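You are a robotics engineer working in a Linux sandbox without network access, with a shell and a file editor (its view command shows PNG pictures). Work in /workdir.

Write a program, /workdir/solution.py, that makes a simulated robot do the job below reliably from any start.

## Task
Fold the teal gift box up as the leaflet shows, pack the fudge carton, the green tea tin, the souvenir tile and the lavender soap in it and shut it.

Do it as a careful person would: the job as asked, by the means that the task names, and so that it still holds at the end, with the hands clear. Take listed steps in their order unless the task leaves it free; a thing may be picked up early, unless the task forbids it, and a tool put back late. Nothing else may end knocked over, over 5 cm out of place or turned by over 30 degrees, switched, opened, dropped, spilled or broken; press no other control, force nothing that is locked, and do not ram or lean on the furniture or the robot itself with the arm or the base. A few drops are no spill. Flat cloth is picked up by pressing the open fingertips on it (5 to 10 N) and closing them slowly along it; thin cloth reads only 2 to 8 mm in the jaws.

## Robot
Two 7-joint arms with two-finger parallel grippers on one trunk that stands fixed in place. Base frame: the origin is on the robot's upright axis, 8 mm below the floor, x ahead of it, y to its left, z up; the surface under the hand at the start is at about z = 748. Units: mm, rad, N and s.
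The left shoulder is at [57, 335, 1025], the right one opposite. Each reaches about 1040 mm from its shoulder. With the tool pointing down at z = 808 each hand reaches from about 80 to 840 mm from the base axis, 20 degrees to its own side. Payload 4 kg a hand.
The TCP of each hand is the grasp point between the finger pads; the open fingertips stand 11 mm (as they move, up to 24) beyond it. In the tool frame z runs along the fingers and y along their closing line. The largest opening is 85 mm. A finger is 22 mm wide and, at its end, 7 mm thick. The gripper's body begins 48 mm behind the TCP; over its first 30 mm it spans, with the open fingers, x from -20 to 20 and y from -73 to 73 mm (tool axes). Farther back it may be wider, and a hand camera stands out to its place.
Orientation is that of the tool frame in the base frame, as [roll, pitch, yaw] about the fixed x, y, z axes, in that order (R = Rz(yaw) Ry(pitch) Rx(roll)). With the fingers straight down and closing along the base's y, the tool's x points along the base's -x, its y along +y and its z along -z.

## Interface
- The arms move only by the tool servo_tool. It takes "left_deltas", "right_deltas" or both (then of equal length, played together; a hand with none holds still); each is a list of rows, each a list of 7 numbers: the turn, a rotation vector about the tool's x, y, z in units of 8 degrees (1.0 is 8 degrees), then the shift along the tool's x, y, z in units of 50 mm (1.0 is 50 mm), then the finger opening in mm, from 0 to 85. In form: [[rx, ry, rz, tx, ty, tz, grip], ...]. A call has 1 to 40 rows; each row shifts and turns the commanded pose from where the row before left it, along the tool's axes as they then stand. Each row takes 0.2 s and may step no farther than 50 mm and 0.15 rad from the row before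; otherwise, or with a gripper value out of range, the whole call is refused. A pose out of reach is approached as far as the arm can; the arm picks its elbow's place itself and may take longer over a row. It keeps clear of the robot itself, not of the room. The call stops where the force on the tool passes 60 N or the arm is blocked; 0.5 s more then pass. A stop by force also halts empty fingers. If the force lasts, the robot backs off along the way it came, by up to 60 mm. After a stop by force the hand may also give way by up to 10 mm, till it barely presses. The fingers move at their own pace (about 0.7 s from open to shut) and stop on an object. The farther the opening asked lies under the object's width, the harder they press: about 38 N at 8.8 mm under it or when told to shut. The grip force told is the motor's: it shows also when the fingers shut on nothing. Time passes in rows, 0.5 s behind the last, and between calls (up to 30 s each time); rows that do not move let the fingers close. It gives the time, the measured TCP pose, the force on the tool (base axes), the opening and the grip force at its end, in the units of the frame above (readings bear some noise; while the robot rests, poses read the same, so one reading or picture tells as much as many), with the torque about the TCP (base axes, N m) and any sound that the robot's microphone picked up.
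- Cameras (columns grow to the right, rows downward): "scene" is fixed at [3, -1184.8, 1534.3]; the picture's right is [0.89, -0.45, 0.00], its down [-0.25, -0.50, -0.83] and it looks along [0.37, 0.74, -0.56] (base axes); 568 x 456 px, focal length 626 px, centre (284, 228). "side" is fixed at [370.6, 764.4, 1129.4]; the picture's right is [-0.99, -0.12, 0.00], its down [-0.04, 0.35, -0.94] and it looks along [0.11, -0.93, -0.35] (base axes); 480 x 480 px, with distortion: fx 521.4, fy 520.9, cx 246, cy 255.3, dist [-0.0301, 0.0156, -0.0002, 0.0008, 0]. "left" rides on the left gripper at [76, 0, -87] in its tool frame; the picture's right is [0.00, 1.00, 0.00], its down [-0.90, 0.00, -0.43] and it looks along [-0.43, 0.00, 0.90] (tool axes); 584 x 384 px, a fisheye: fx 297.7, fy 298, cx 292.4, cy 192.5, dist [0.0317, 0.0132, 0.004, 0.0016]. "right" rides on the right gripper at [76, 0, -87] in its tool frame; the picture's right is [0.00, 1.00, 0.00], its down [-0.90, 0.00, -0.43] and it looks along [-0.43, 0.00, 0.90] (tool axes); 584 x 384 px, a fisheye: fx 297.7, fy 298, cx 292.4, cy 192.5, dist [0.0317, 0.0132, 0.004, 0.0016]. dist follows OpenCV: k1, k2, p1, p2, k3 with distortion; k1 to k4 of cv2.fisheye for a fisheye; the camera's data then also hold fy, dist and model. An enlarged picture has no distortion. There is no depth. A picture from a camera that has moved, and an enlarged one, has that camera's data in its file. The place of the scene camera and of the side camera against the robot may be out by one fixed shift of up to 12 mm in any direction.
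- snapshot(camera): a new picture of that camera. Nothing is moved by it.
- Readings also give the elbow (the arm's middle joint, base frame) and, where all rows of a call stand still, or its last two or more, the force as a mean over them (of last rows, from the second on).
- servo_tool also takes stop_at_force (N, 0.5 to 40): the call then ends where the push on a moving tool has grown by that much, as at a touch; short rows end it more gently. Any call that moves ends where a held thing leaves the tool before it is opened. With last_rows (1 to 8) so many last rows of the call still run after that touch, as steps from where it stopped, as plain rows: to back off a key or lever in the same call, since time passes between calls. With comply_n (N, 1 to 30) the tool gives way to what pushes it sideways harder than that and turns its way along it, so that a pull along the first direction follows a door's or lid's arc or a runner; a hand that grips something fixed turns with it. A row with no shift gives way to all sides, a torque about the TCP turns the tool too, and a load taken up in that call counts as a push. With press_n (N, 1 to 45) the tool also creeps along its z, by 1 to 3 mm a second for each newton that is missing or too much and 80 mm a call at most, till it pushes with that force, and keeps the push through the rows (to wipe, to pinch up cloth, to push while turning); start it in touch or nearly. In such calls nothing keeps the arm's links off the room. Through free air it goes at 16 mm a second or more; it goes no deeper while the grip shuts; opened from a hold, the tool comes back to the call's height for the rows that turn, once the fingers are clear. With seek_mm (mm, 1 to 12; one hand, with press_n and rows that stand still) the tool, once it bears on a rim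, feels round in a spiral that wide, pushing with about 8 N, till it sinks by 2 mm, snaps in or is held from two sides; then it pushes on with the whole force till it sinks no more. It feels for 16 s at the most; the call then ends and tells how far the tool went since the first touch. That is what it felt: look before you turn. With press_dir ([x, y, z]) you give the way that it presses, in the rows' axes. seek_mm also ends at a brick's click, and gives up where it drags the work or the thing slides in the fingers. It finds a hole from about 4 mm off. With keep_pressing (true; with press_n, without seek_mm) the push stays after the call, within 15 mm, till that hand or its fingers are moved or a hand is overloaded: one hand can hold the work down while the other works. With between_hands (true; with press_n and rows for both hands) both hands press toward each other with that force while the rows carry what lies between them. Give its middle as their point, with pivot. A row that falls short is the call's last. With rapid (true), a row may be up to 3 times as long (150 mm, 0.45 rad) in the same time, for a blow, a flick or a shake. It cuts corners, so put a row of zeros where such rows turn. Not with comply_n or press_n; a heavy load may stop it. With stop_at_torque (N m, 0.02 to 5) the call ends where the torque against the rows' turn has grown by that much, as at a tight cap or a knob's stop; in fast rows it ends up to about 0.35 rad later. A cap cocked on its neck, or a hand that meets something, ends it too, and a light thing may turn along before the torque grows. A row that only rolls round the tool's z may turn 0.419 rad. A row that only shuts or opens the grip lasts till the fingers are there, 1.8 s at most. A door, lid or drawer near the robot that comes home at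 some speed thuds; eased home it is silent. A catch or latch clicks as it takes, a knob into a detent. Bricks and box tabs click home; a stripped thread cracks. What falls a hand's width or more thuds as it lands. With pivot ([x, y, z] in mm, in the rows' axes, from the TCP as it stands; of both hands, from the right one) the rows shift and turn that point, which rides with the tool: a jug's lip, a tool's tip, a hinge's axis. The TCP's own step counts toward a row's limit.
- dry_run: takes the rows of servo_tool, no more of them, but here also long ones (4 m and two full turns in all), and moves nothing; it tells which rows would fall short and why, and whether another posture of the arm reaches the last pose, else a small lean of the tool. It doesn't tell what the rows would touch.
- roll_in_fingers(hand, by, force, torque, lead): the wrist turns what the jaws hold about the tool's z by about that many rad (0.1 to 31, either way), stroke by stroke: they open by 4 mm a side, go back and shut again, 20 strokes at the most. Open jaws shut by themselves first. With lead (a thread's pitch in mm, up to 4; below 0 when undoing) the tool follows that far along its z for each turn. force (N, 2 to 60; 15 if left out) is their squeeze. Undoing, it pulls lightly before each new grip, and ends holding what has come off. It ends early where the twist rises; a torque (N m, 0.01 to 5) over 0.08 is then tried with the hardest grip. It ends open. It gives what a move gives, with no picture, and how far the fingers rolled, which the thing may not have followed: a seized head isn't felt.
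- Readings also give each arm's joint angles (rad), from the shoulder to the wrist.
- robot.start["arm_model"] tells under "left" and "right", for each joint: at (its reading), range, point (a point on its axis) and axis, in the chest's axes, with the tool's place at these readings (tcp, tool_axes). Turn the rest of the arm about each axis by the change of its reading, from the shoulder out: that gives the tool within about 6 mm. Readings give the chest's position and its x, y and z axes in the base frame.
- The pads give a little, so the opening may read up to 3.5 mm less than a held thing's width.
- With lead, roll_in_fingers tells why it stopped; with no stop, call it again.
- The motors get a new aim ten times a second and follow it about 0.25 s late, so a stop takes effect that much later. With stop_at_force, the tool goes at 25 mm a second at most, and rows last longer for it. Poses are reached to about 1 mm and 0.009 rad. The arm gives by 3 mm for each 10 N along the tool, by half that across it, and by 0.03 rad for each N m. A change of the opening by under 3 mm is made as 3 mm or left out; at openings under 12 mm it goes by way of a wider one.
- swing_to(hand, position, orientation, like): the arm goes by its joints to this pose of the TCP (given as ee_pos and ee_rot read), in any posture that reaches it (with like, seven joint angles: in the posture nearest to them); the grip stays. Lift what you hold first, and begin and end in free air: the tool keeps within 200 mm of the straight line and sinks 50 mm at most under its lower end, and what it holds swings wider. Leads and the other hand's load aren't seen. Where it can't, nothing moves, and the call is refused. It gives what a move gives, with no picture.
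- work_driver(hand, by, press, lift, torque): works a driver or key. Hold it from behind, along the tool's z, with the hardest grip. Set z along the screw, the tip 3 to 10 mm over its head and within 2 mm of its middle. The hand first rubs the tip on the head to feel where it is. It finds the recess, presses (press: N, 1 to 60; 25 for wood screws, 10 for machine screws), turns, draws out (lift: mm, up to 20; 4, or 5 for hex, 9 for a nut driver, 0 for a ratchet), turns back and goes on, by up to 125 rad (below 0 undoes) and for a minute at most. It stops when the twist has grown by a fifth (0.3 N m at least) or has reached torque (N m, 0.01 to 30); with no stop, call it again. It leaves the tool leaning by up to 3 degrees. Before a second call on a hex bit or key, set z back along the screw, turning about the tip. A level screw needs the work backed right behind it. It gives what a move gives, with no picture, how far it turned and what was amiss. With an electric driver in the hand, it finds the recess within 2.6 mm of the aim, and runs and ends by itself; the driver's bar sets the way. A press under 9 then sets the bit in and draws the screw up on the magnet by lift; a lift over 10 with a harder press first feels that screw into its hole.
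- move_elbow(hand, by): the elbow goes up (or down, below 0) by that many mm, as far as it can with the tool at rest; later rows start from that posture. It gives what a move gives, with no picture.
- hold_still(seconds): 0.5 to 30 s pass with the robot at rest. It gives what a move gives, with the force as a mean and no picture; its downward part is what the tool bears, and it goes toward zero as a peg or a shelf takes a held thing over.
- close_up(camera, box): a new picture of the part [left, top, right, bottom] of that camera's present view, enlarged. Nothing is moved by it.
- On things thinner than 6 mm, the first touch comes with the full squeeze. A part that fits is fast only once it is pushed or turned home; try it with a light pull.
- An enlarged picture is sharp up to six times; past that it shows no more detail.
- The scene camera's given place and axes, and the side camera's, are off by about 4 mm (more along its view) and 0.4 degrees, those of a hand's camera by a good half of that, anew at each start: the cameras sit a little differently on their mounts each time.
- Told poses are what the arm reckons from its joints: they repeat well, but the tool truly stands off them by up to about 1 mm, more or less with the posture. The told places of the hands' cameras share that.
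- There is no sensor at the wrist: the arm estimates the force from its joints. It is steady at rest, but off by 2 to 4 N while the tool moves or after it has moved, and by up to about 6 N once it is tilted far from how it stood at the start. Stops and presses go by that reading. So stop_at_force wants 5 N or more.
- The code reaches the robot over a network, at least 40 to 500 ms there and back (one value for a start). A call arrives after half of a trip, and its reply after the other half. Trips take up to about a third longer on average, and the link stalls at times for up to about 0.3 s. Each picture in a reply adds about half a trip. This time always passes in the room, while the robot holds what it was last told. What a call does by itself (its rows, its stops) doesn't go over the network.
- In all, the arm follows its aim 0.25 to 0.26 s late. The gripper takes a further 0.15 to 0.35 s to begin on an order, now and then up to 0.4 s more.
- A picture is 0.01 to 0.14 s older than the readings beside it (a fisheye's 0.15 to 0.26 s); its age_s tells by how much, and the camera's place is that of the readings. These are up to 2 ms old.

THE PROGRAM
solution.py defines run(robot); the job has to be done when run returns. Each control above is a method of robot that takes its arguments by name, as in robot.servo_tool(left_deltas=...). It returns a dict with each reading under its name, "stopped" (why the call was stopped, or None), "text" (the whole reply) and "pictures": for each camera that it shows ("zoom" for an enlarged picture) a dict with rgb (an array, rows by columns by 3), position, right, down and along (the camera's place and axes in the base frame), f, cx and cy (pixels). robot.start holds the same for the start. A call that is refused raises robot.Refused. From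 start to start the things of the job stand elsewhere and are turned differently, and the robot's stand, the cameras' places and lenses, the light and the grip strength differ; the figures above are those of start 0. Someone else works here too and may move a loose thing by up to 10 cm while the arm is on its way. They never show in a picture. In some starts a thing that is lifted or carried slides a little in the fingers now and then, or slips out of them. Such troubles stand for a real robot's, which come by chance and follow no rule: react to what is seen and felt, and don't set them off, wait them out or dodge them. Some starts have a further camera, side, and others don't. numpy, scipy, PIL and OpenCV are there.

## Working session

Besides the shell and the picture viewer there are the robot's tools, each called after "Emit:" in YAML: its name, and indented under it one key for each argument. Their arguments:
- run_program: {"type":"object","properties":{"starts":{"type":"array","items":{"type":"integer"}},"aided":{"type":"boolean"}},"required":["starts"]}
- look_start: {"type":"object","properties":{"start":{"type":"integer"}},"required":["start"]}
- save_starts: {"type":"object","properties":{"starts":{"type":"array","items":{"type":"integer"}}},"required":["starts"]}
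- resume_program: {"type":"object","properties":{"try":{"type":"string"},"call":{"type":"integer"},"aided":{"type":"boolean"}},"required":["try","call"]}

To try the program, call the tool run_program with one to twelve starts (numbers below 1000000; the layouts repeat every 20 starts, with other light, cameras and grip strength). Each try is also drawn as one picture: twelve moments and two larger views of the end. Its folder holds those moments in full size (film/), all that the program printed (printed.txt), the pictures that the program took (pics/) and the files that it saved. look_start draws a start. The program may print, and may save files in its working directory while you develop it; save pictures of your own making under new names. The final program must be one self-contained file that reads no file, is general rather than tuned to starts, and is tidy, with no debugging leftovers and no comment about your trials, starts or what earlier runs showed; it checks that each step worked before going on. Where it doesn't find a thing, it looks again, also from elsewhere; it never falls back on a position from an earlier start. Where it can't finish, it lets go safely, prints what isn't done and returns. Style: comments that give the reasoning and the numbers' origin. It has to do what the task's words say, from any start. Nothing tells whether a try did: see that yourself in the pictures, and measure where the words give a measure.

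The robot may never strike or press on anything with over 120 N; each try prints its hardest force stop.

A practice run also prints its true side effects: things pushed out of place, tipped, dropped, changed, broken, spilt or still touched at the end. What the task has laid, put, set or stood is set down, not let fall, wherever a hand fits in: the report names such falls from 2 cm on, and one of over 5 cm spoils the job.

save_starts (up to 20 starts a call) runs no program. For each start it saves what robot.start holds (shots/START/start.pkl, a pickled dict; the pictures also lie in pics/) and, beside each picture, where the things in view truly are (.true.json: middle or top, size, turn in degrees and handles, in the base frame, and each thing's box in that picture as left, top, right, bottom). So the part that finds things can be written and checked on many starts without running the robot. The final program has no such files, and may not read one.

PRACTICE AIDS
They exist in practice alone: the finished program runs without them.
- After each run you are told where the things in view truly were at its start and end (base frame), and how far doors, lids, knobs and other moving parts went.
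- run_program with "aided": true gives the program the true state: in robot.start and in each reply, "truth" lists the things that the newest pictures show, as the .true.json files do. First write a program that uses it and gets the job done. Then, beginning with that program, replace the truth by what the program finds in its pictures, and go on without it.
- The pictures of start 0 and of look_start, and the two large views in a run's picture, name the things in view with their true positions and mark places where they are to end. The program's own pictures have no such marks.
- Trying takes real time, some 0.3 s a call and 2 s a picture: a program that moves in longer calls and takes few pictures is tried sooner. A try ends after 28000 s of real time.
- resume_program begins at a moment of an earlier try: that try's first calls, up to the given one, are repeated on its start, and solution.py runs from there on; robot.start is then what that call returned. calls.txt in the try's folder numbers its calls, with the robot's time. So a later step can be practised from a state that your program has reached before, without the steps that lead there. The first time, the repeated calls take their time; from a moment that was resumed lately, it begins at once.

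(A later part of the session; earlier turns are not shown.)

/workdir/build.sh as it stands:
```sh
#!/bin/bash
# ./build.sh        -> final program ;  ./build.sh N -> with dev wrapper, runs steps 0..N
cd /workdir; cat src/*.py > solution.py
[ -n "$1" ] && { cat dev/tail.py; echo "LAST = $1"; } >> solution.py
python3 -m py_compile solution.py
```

```bash
cd /workdir && cp -r src src_035 && ./build.sh && wc -l solution.py && awk 'length>120' solution.py | wc -l
```

```text
1515 solution.py
0
```

```bash
cd /workdir && sed -n 1,520p solution.py
```

```text
"""Fold the teal gift box as its leaflet shows, pack the four gifts in it and shut it.

The blank is first slid to where both arms reach all round it. Then, in the leaflet's order: sides, front ears,
front wall, inner wall with its tabs, back ears, back wall and lid, wings and flap, packing, shutting.
Creased card springs back to about 0.6 of its fold, so a panel that has to stand by itself is folded to some
150 degrees and held there for a few seconds.

Box frame: origin under the middle of the base, y towards the lid, x towards the robot, z up. Where the lid lies
to the robot's left the frame is mirrored and the arms swap parts, so one set of moves serves both ways round.
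Lengths are in mm, angles in degrees, forces in N.
"""
import collections
import contextlib
import copy
import functools
import itertools
import re

import cv2
import numpy as np
from scipy.optimize import least_squares, minimize
from scipy.spatial.transform import Rotation

HANDS = ("left", "right")
SIDE = {"left": 1, "right": -1}
OTHER = {"left": "right", "right": "left"}
UP = np.array([0.0, 0.0, 1.0])


class Failed(Exception):
    """A step did not work and cannot be mended."""


def repeated(failure, tries=3):
    """Has a step, which tells whether it has worked, done again till it has."""
    def decorate(step):
        def insist(*arguments):
            if not any(step(*arguments) for _ in range(tries)):
                raise Failed(failure.format(*arguments[1:]))
        return insist
    return decorate


def sin(angle):
    return np.sin(np.radians(angle))


def cos(angle):
    return np.cos(np.radians(angle))


def wrap(angle, period=360):
    return (angle + period / 2) % period - period / 2


def rotation(vector):
    """Matrix of a rotation vector given in degrees."""
    return cv2.Rodrigues(np.radians(np.asarray(vector, float)))[0]


def grid(xs, ys, z):
    x, y = np.meshgrid(xs, ys, indexing="ij")
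    return np.stack([x, y, np.full(x.shape, float(z))], -1)


def rounded_rectangle(u, v, half_u, half_v, radius):
    """Signed distance from the outline of a rectangle with round corners."""
    a, b = np.abs(u) - half_u + radius, np.abs(v) - half_v + radius
    return np.hypot(np.maximum(a, 0), np.maximum(b, 0)) + np.minimum(np.maximum(a, b), 0) - radius


# ---------------------------------------------------------------------------------------------------- the box

# The blank as measured in enlarged pictures: half the base, the walls' height, the lid's length, the thickness.
HALF_X, HALF_Y, WALL, LID, CARD = 91.5, 86.5, 55.0, 163.0, 3.0


def symmetric(half):
    return np.array(half + [(-x, y) for x, y in reversed(half)], float)


def cut_blank():
    """Each panel as (panel it hangs on, point on its crease, crease direction, outline when flat)."""
    panels = {
        "base": (None, None, None, symmetric([(91.5, -86.5), (91.5, 86.5)])),
        "front wall": ("base", (0, -86.5), (-1, 0), symmetric([(93, -86.5), (93, -141.5)])),
        "wall top": ("front wall", (0, -141.5), (-1, 0), symmetric([(89, -141.5), (89, -148.1)])),
        "inner wall": ("wall top", (0, -148.1), (-1, 0), symmetric(
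            [(89, -148.1), (86.3, -201.8), (67, -201.8), (66, -204.8), (34, -204.8), (33, -201.8)])),
        "back wall": ("base", (0, 86.5), (1, 0), symmetric([(91, 86.5), (91, 141.5)])),
        "lid": ("back wall", (0, 141.5), (1, 0), symmetric([(87, 141.5), (87, 304.5)])),
        "flap": ("lid", (0, 304.5), (1, 0), symmetric([(82, 304.5), (70, 350.5)])),
    }
    side = np.array([(91.5, -83.3), (146.5, -83.3), (146.5, 83.3), (91.5, 83.3)])
    ear = np.array([(94.5, 83.3), (145, 83.3), (145, 124), (135.5, 143), (94.5, 143)])
    wing = np.array([(87, 297), (133, 280), (133, 200), (124, 181), (114, 166), (105, 156), (96, 150), (87, 148.0)])
    for name, sx in (("far", -1), ("near", 1)):
        panels[f"{name} side"] = ("base", (sx * 91.5, 0), (0, -sx), side * (sx, 1))
        panels[f"{name} front ear"] = (f"{name} side", (0, -83.3), (-1, 0), ear * (sx, -1))
        panels[f"{name} back ear"] = (f"{name} side", (0, 83.3), (1, 0), ear * (sx, 1))
        panels[f"{name} wing"] = ("lid", (sx * 87, 0), (0, -sx), wing * (sx, 1))
    return panels


def along_outline(outline, spacing=6.0):
    """Evenly spaced points on an outline, corners left out, each with its outward direction."""
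    turning = np.sign(cv2.contourArea(outline.astype(np.float32), oriented=True))
    points, outward = [], []
    for a, b in zip(outline, np.roll(outline, -1, 0)):
        length = np.linalg.norm(b - a)
        count = int(length / spacing)
        for k in range(count):
            points.append([*(a + (b - a) * (k + 0.5) / count), CARD / 2])
            outward.append(np.array([b[1] - a[1], a[0] - b[0], 0]) * turning / length)
    return np.array(points), np.array(outward)


def subdivided(outline):
    """An outline in short pieces, since a fisheye bends straight edges."""
    ends = zip(outline, np.roll(outline, -1, 0))
    points = np.vstack([np.linspace(a, b, int(np.linalg.norm(b - a) / 20) + 1, endpoint=False) for a, b in ends])
    return np.column_stack([points, np.full(len(points), CARD / 2)])


PANELS = cut_blank()
EDGES = {name: along_outline(panel[3]) for name, panel in PANELS.items()}
OUTLINES = {name: subdivided(panel[3]) for name, panel in PANELS.items()}
END = {-1: "far", 1: "near"}


class Box:
    """Where the box stands and how far each crease is folded, as far as is known."""

    def __init__(self, x, y, z, heading):
        self.state = dict.fromkeys(PANELS, 0.0)
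        self.state.update(x=x, y=y, z=z, heading=heading)    # heading: the way from the base to the lid
        self.mirrored = bool(sin(heading) > 0)

    def varied(self, changes):
        other = copy.copy(self)
        other.state = {**self.state, **changes}
        return other

    @property
    def origin(self):
        return np.array([self.state[key] for key in "xyz"], float)

    @property
    def axes(self):
        return rotation(UP * (self.state["heading"] - 90)) * (-1 if self.mirrored else 1, 1, 1)

    def to_world(self, points):
        return self.origin + np.asarray(points, float) @ self.axes.T

    def to_box(self, points):
        return (np.asarray(points, float) - self.origin) @ self.axes

    def placings(self):
        """For each panel the turn and shift that take its points from the flat blank to the robot's frame."""
        placed = {"base": (self.axes, self.origin)}
        for name, (parent, point, direction, _) in PANELS.items():
            if parent:
                fold = rotation(np.array([*direction, 0]) * self.state[name])
                point = np.array([*point, CARD / 2])
                turn, shift = placed[parent]
                placed[name] = (turn @ fold, shift + turn @ (point - fold @ point))
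        return placed

    def distance(self, other):
        """How far the ends of the blank lie from those of another, at the most."""
        ends = grid([0], (-150, 300), 0)
        return np.linalg.norm((self.to_world(ends) - other.to_world(ends))[..., :2], axis=-1).max()

    def wall_gap(self, points):
        """How far outside the base points of the robot's frame are, seen from above; below 0 inside it."""
        x, y, _ = np.moveaxis(self.to_box(points), -1, 0)
        return rounded_rectangle(x, y, HALF_X, HALF_Y, 0)

    def ground(self, point):
        """The point of the table, or of the base, under a point."""
        return np.array([point[0], point[1], self.state["z"] + CARD * (self.wall_gap(point) < 0)])

    def outlines(self):
        return [OUTLINES[name] @ turn.T + shift for name, (turn, shift) in self.placings().items()]


# ---------------------------------------------------------------------------------------------------- seeing

PLACE = {"x": 15, "y": 15, "heading": 5}    # how far the box may have crept between two looks
SEEN = 0.66    # a gift's print matches by 0.7 or more, anything else by less than this
STILL_THERE = 0.5    # under a glare, this much will do for a gift that lies just where it was
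LOST = np.inf


class Picture:
    """One camera picture. Its mount (shift and turn in the camera's axes) corrects the camera's told place."""

    def __init__(self, data, mount):
        self.data, self.mount = data, mount
        self.position = np.array(data["position"], float)
        self.axes = np.array([data["right"], data["down"], data["along"]], float).T
        self.rgb = cv2.GaussianBlur(np.asarray(data["rgb"], np.float32), (0, 0), 0.6)
        red, green, blue = np.moveaxis(self.rgb, -1, 0)
        # Colour ratios hold in light and shade: teal reads about 0.35, wood 0.3, the robot's greys under 0.1.
        cyan = np.minimum(green, blue)
        self.tealness = (cyan - red) / (cyan + red + 20)
        self.teal = (self.tealness > 0.13) & (blue < 1.35 * green) & (green < 1.35 * blue)
        self.warmth = (red - blue) / (red + blue + 20)
        self.wood = (self.warmth > max(0.12, np.percentile(self.warmth, 85) - 0.16)) & (red > green)
        self.evidence = np.where(self.teal, 1, np.where(self.wood, -1, -0.1)).astype(np.float32)
        self.contrast = cyan - red

    def project(self, points):
        """Pixel (column, row) of points in the robot's frame, by OpenCV's lens models."""
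        local = ((points - self.position) @ self.axes - self.mount[:3]) @ rotation(self.mount[3:])
        x, y, z = np.moveaxis(local, -1, 0)
        k = self.data.get("dist")
        if self.data.get("model") == "fisheye":
            radius = np.hypot(x, y) + 1e-9
            angle = np.arctan2(radius, z)
            scale = angle * np.polyval([*k[::-1], 1], angle ** 2) / radius
            u, v = x * scale, y * scale
        else:
            u, v = x / np.maximum(z, 1), y / np.maximum(z, 1)
            if k is not None:
                r2 = np.minimum(u * u + v * v, 1.5)
                scale = np.polyval([k[4], k[1], k[0], 1], r2)
                u, v = u * scale, v * scale
        focal = self.data["f"]
        return np.stack([self.data["cx"] + focal * u, self.data["cy"] + self.data.get("fy", focal) * v], -1) - 0.5

    def read(self, layer, points):
        """Values of one of this picture's layers at a table of points; 0 outside the picture."""
        return sample(layer, self.project(points))

    def silhouette(self, box):
        mask = np.zeros(self.teal.shape, np.uint8)
        for outline in box.outlines():
            corners = np.clip(self.project(outline), -3000, 3000)
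            cv2.fillPoly(mask, [np.int32(np.round(corners * 8))], 1, shift=3)
        return mask


def sample(layer, pixels):
    pixels = np.clip(pixels, -9, 9000).astype(np.float32)
    return cv2.remap(np.asarray(layer, np.float32), pixels[..., 0], pixels[..., 1], cv2.INTER_LINEAR)


def agreement(box, pictures):
    """How much teal, less how much bare table, the pictures show where this box would be."""
    return sum(float(picture.evidence[picture.silhouette(box) > 0].sum()) for picture in pictures)


def likeliest(box, pictures, changes):
    """The box with that one of these changes that suits the pictures best."""
    return max((box.varied(change) for change in changes), key=lambda each: agreement(each, pictures))


def sticks_out(box, picture, changes):
    """Whether a panel is seen where one of these changes puts it; there it would cover over a thousand pixels."""
    return agreement(likeliest(box, [picture], changes), [picture]) > agreement(box, [picture]) + 700


def follow_box(box, pictures):
    """The box shifted and turned, in ever smaller steps, onto the teal in the pictures."""
    steps = [np.array(signs) * list(PLACE.values()) for signs in itertools.product((0, -1, 1), repeat=3)]
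    for size in (2, 1, 0.5):
        place = None
        while place != [box.state[key] for key in PLACE]:
            place = [box.state[key] for key in PLACE]
            box = likeliest(box, pictures, [dict(zip(PLACE, place + size * step)) for step in steps])
    return box


def ear_angle(box, picture, name):
    """An ear's fold, told by its brown cut edge with teal on both sides; 0 if that shows nowhere over the box."""
    edge = np.linspace(*PANELS[name][3][1:3], 30)[10:]
    lines = np.array([[(*point, CARD / 2 + aside) for point in edge] for aside in (-6, 0, 6)])

    def contrast(angle):
        turn, shift = box.varied({name: angle}).placings()[name]
        before, on, behind = picture.read(picture.tealness, lines @ turn.T + shift).mean(1)
        return min(before, behind) - on

    angle = max(range(40, 131, 2), key=contrast)
    return angle if contrast(angle) > 0.1 else 0    # a cut edge gives some 0.35, a crease 0.03


def find_blank(pictures, table):
    """The flat blank's rough place: its shape is tried at every turn on a map of the table top."""
    cell, radius = 5, 75
    points = grid(np.arange(-100, 1200, cell), np.arange(-900, 900, cell), table + CARD)
    seen = np.array([picture.read(picture.evidence, points) for picture in pictures])
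    teal_map = (seen.sum(0) / np.maximum(np.abs(seen).sum(0), 1)).astype(np.float32)
    best, found = 0.45, None    # the right place scores 0.7 or more
    for heading in range(-180, 180, 4):
        shape = np.zeros((2 * radius + 1,) * 2, np.float32)
        for outline in Box(0, 0, 0, heading).outlines():
            cv2.fillPoly(shape, [np.int32(np.round(outline[:, 1::-1] / cell + radius))], 1)
        pattern = 2 * shape - cv2.dilate(shape, np.ones((9, 9)))
        scores = cv2.matchTemplate(teal_map, pattern / np.abs(pattern).sum(), cv2.TM_CCORR)
        row, column = np.unravel_index(scores.argmax(), scores.shape)
        if scores[row, column] > best:
            best, found = scores[row, column], Box(*points[row + radius, column + radius, :2], table, heading)
    return found


def match_edges(box, picture, reach):
    """Where the box's outline against the table really runs, within reach pixels of where it is expected.

    Gives, by panel, the outline points on the flat blank, their outward directions and the pixels found.
    """
    mask = cv2.morphologyEx(picture.silhouette(box), cv2.MORPH_CLOSE, np.ones((5, 5))).astype(np.float32)
    offsets = np.arange(-reach - 3, reach + 3.01, 0.5)
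    matches = {}
    for name, (turn, shift) in box.placings().items():
        points, outward = EDGES[name]
        # Cut edges are brown, so the teal outline is that of the face that is turned to the camera.
        ray = picture.position - (turn @ points.mean(0) + shift)
        facing = turn[:, 2] @ ray / np.linalg.norm(ray)
        if abs(facing) < 0.15:
            continue
        points = points + UP * np.sign(facing) * CARD / 2
        pixels = picture.project(points @ turn.T + shift)
        along = picture.project((points + np.cross(outward, UP)) @ turn.T + shift) - pixels
        beyond = picture.project((points + outward) @ turn.T + shift) - pixels
        normals = along[:, ::-1] * (1, -1) / (np.linalg.norm(along, axis=1, keepdims=True) + 1e-9)
        normals *= np.sign((normals * beyond).sum(1, keepdims=True))
        lines = pixels[:, None] + offsets[:, None] * normals[:, None]
        contrast, evidence = sample(picture.contrast, lines), sample(picture.evidence, lines)
        # An edge is the steepest fall in colour with teal 3 px (6 samples) before it and wood 3 px behind it.
        falls = (contrast[:, 4:-8] - contrast[:, 8:-4]) * (evidence[:, :-12] > 0.5) * (evidence[:, 12:] < -0.7)
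        weights = np.maximum(falls - 0.7 * falls.max(1, keepdims=True), 0)
        weights *= np.abs(np.arange(falls.shape[1]) - falls.argmax(1)[:, None]) < 5
        distances = weights @ offsets[6:-6] / (weights.sum(1) + 1e-9)
        good = (falls.max(1) > 10) & (sample(mask, lines)[:, offsets >= 2.5].max(1) < 0.5)
        if good.any():
            matches[name] = (points[good], normals[good], (pixels + distances[:, None] * normals)[good])
    return matches


def fit_box(box, pictures, spreads, reaches=(14, 6, 3), mounts=()):
    """Fits the values named in spreads (how far each may be off), and any camera mounts given, to the outline.

    Gives the fitted box and the number of outline points that lie within a pixel of it.
    """
    keys = list(spreads)
    # The mounts' spread is the told one: a good 2 mm and 0.2 degrees.
    spread = np.array([*spreads.values(), *[2, 2, 2, 0.25, 0.25, 0.25] * len(mounts)], float)
    expected = np.array([*(box.state[key] for key in keys), *np.zeros(6 * len(mounts))])
    values = np.concatenate([expected[:len(keys)], *mounts])

    def apply(values):
        for mount, new in zip(mounts, values[len(keys):].reshape(-1, 6)):
            mount[:] = new
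        return box.varied(dict(zip(keys, values)))

    def misses(values, matched):
        placed = apply(values).placings()
        result = [np.zeros(0)]
        for picture, matches in matched:
            if matches:
                points = np.vstack([match[0] @ placed[name][0].T + placed[name][1] for name, match in matches.items()])
                normals, found = (np.vstack([match[k] for match in matches.values()]) for k in (1, 2))
                result.append(((picture.project(points) - found) * normals).sum(1))
        return np.concatenate(result)

    def residuals(values, matched, tolerance):
        miss = misses(values, matched)
        robust = np.sign(miss) * tolerance * np.sqrt(np.log1p((miss / tolerance) ** 2))
        return np.concatenate([robust, (values - expected) / spread])

    for reach in reaches:
        matched = [(picture, match_edges(apply(values), picture, reach)) for picture in pictures]
        values = least_squares(residuals, values, x_scale=spread, args=(matched, reach / 4), max_nfev=12).x
    return apply(values), int((np.abs(misses(values, matched)) < 1).sum())


def lettering(u, v, word, length, height, weight):
    """1 on the strokes of a word that fills length by height round the origin, else 0."""
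    sheet = np.zeros((120, 1200), np.uint8)
    cv2.putText(sheet, word, (20, 80), cv2.FONT_HERSHEY_TRIPLEX, 2, 255, weight)
    left, top, wide, high = cv2.boundingRect(sheet)
    return sample(sheet, np.stack([left + (0.5 + u / length) * wide, top + (0.5 - v / height) * high], -1)) / 255


def detail(image):
    """An image without its smooth swells of shade and glare."""
    return image - cv2.GaussianBlur(image, (0, 0), 2.5)


# The print on each gift's top, as brightness over (along, across) in mm from its middle.
def fudge_print(u, v):
    frame = np.abs(rounded_rectangle(u, v, 38.8, 17.4, 5)) < 0.6
    small_print = (np.abs(u) < 28) & (np.abs(v + 9.7) < 2)
    return 1 - 0.7 * frame - 0.7 * lettering(u, v - 4.5, "FUDGE", 55, 11.5, 6) - 0.25 * small_print


def tin_print(u, v):
    words = lettering(u, v - 4, "GREEN", 26, 5.5, 5) + lettering(u, v + 4, "TEA", 15, 5.5, 5)
    return 0.3 + 0.7 * (np.abs(np.hypot(u, v) - 20.6) < 0.6) + 0.7 * words


def tile_print(u, v):
    far, near = np.maximum(np.abs(u), np.abs(v)), np.minimum(np.abs(u), np.abs(v))
    flower = (np.hypot(far - 6.7, near) < 4.8) | (far < 4)
    return 1 - 0.75 * ((np.abs(far - 22.3) < 1.1) | (far + near < 19) & ~flower) - 0.25 * (np.hypot(u, v) < 3.2)


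def soap_print(u, v):
    words = lettering(u, v - 5, "LAVENDER", 46, 6.5, 4) + lettering(u, v + 6.3, "soap", 24, 9, 4)
    return 0.5 + 0.5 * (rounded_rectangle(u, v, 28, 14.3, 8) < 0) - 0.6 * words


class Gift:
    """A thing to pack. A good grip on it repeats every grip_period degrees; hue holds on a share of its top."""

    def __init__(self, name, size, drawing, grip_period, berth, share, hue):
        self.name, self.drawing, self.grip_period, self.berth = name, drawing, grip_period, berth
        self.length, self.width, self.height = size
        self.share, self.hue = share, hue
        self.place, self.turn = None, 0.0    # the middle of its underside, the direction of its length

    def distance(self, u, v):
        radius = self.width / 2 if self.grip_period < 90 else 2
        return rounded_rectangle(u, v, self.length / 2, self.width / 2, radius)

    def gap(self, points):
        """How far points of the robot's frame are from it, seen from above."""
        u, v, _ = np.moveaxis((points - self.place) @ rotation(UP * self.turn), -1, 0)
        return self.distance(u, v)

    def corners(self):
        half = np.array([self.length, self.width, 0]) / 2
        return self.place + (grid((-1, 0, 1), (-1, 1), 0).reshape(-1, 3) * half) @ rotation(UP * self.turn).T

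    def could_show(self, colours):
        """Which of these colours have its hue, or are bleached by a lamp's reflection."""
        return self.hue(*np.moveaxis(colours, -1, 0)) | (colours[..., :2].min(-1) > 235)

    @functools.lru_cache(maxsize=512)
    def pattern(self, turn, cell, blur):
        """The turned print as a camera would blur it, and the top's extent, on a square of cells."""
        count = int(np.hypot(self.length, self.width) / 2 / cell)
        steps = (np.arange(3 * (2 * count + 1)) - 3 * count - 1) * cell / 3
        u, v, _ = np.moveaxis(grid(steps, steps, 0) @ rotation(UP * turn), -1, 0)
        drawn = cv2.GaussianBlur(self.drawing(u, v).astype(np.float32), (0, 0), 3 * blur / cell)
        return drawn[1::3, 1::3], self.distance(u, v)[1::3, 1::3] < -blur

    def sight(self, picture, middle, radius):
        """Finds it again within radius of middle. Gives how far off it was (mm and degrees together), or LOST."""
        score, place, turn = self.search(picture, middle, radius)
        if score < STILL_THERE:
            return LOST
        off = np.linalg.norm(place - self.place) + abs(wrap(turn - self.turn, self.grip_period))
        if score < SEEN and off > 8:
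            return LOST
        self.place, self.turn = place, turn
        return off

    def search(self, picture, middle, radius):
        """Best match of the print within radius of middle (at the underside's height): score, place and turn."""
        top = np.asarray(middle) + UP * self.height
        steps = np.arange(-radius - 50, radius + 50.0)
        colours = cv2.GaussianBlur(picture.read(picture.rgb, top + grid(steps, steps, 0)), (0, 0), 0.9)[::2, ::2]
        view = detail(colours[..., 0] + colours[..., 1])
        right_hue = cv2.blur(np.float32(self.could_show(colours)), (21, 21)) > 0.75 * self.share
        candidates = []
        for turn in np.arange(0, 360, 7.5):
            drawn, mask = self.pattern(turn, 2.0, 1.5)
            drawn, rim = (detail(drawn) - detail(drawn)[mask].mean()) * mask, len(mask) // 2
            total, squares = (cv2.matchTemplate(layer, np.float32(mask), cv2.TM_CCORR) for layer in (view, view ** 2))
            # A floor of a few grey levels under the spread keeps the wood's faint grain from scoring.
            spread = np.sqrt(np.maximum(squares - total ** 2 / mask.sum(), 0) + 16 * mask.sum())
            scores = cv2.matchTemplate(view, drawn / np.linalg.norm(drawn), cv2.TM_CCORR) / spread
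            scores *= right_hue[rim:-rim, rim:-rim]
            index = np.unravel_index(scores.argmax(), scores.shape)
            candidates.append((scores[index], *steps[::2][np.array(index) + rim], turn))
        best = [(x, y, turn) for score, x, y, turn in sorted(candidates)[-4:] if score > 0.3]
        if self.place is not None and np.abs(self.place - middle).max() < radius:
            best.append((*(self.place - top)[:2], self.turn))
        results = [self.refine(picture, top + (x, y, 0), turn) for x, y, turn in best]
        return max(results, key=lambda result: result[0], default=(0, None, None))

    def refine(self, picture, top, turn):
        # The drawn print is true to about a millimetre, so a sharper picture is blurred that far.
        pixel = np.linalg.norm(top - picture.position) / picture.data["f"]
        blur = round(max(1.1, pixel), 1)
        brightness = cv2.GaussianBlur(picture.rgb[..., :2].sum(-1), (0, 0), np.sqrt(max((blur / pixel) ** 2 - 1, 0.01)))
        drawn, mask = self.pattern(0, 1.0, blur)
        steps = np.arange(len(mask)) - len(mask) // 2
        points = grid(steps, steps, 0)[mask]
        # Glare lies over a glossy top as a smooth swell, which is taken out before comparing.
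        slopes = np.linalg.qr(np.polynomial.polynomial.polyvander2d(*points[:, :2].T / 40, (3, 2)))[0]
        drawn = drawn[mask] - slopes @ (drawn[mask] @ slopes)

        def laid(change):
            return top + (change[0], change[1], 0) + points[None] @ rotation(UP * (turn + change[2])).T

        def misfit(change):
            seen = picture.read(brightness, laid(change))[0]
            seen = seen - slopes @ (seen @ slopes)
            return -(seen @ drawn) / np.linalg.norm(drawn) / np.sqrt(seen @ seen + 16 * len(seen))

        simplex = np.vstack([np.zeros(3), np.diag([1.5, 1.5, 3])])
        best = minimize(misfit, simplex[0], method="Nelder-Mead", options=dict(initial_simplex=simplex, xatol=0.05))
        right_hue = self.could_show(picture.read(picture.rgb, laid(best.x))).mean() > self.share
        return -best.fun * right_hue, top + (best.x[0], best.x[1], -self.height), turn + best.x[2]


def list_gifts():
    """The gifts, each with its berth (x, y) in the box.

    They lie in two columns with their length along y. That leaves a finger's room between the columns, the
    knuckles clear of the sides, and 10 mm at the walls for the wings and the flap.
    """
    return [
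        Gift("fudge carton", (85, 42, 20), fudge_print, 180, (36, -23), 0.8,
             lambda r, g, b: (r > 1.08 * g) & (g > b) & (r > 50)),
        Gift("green tea tin", (52, 52, 21), tin_print, 15, (-31, -33), 0.65, lambda r, g, b: (g > r) & (g > b + 5)),
```

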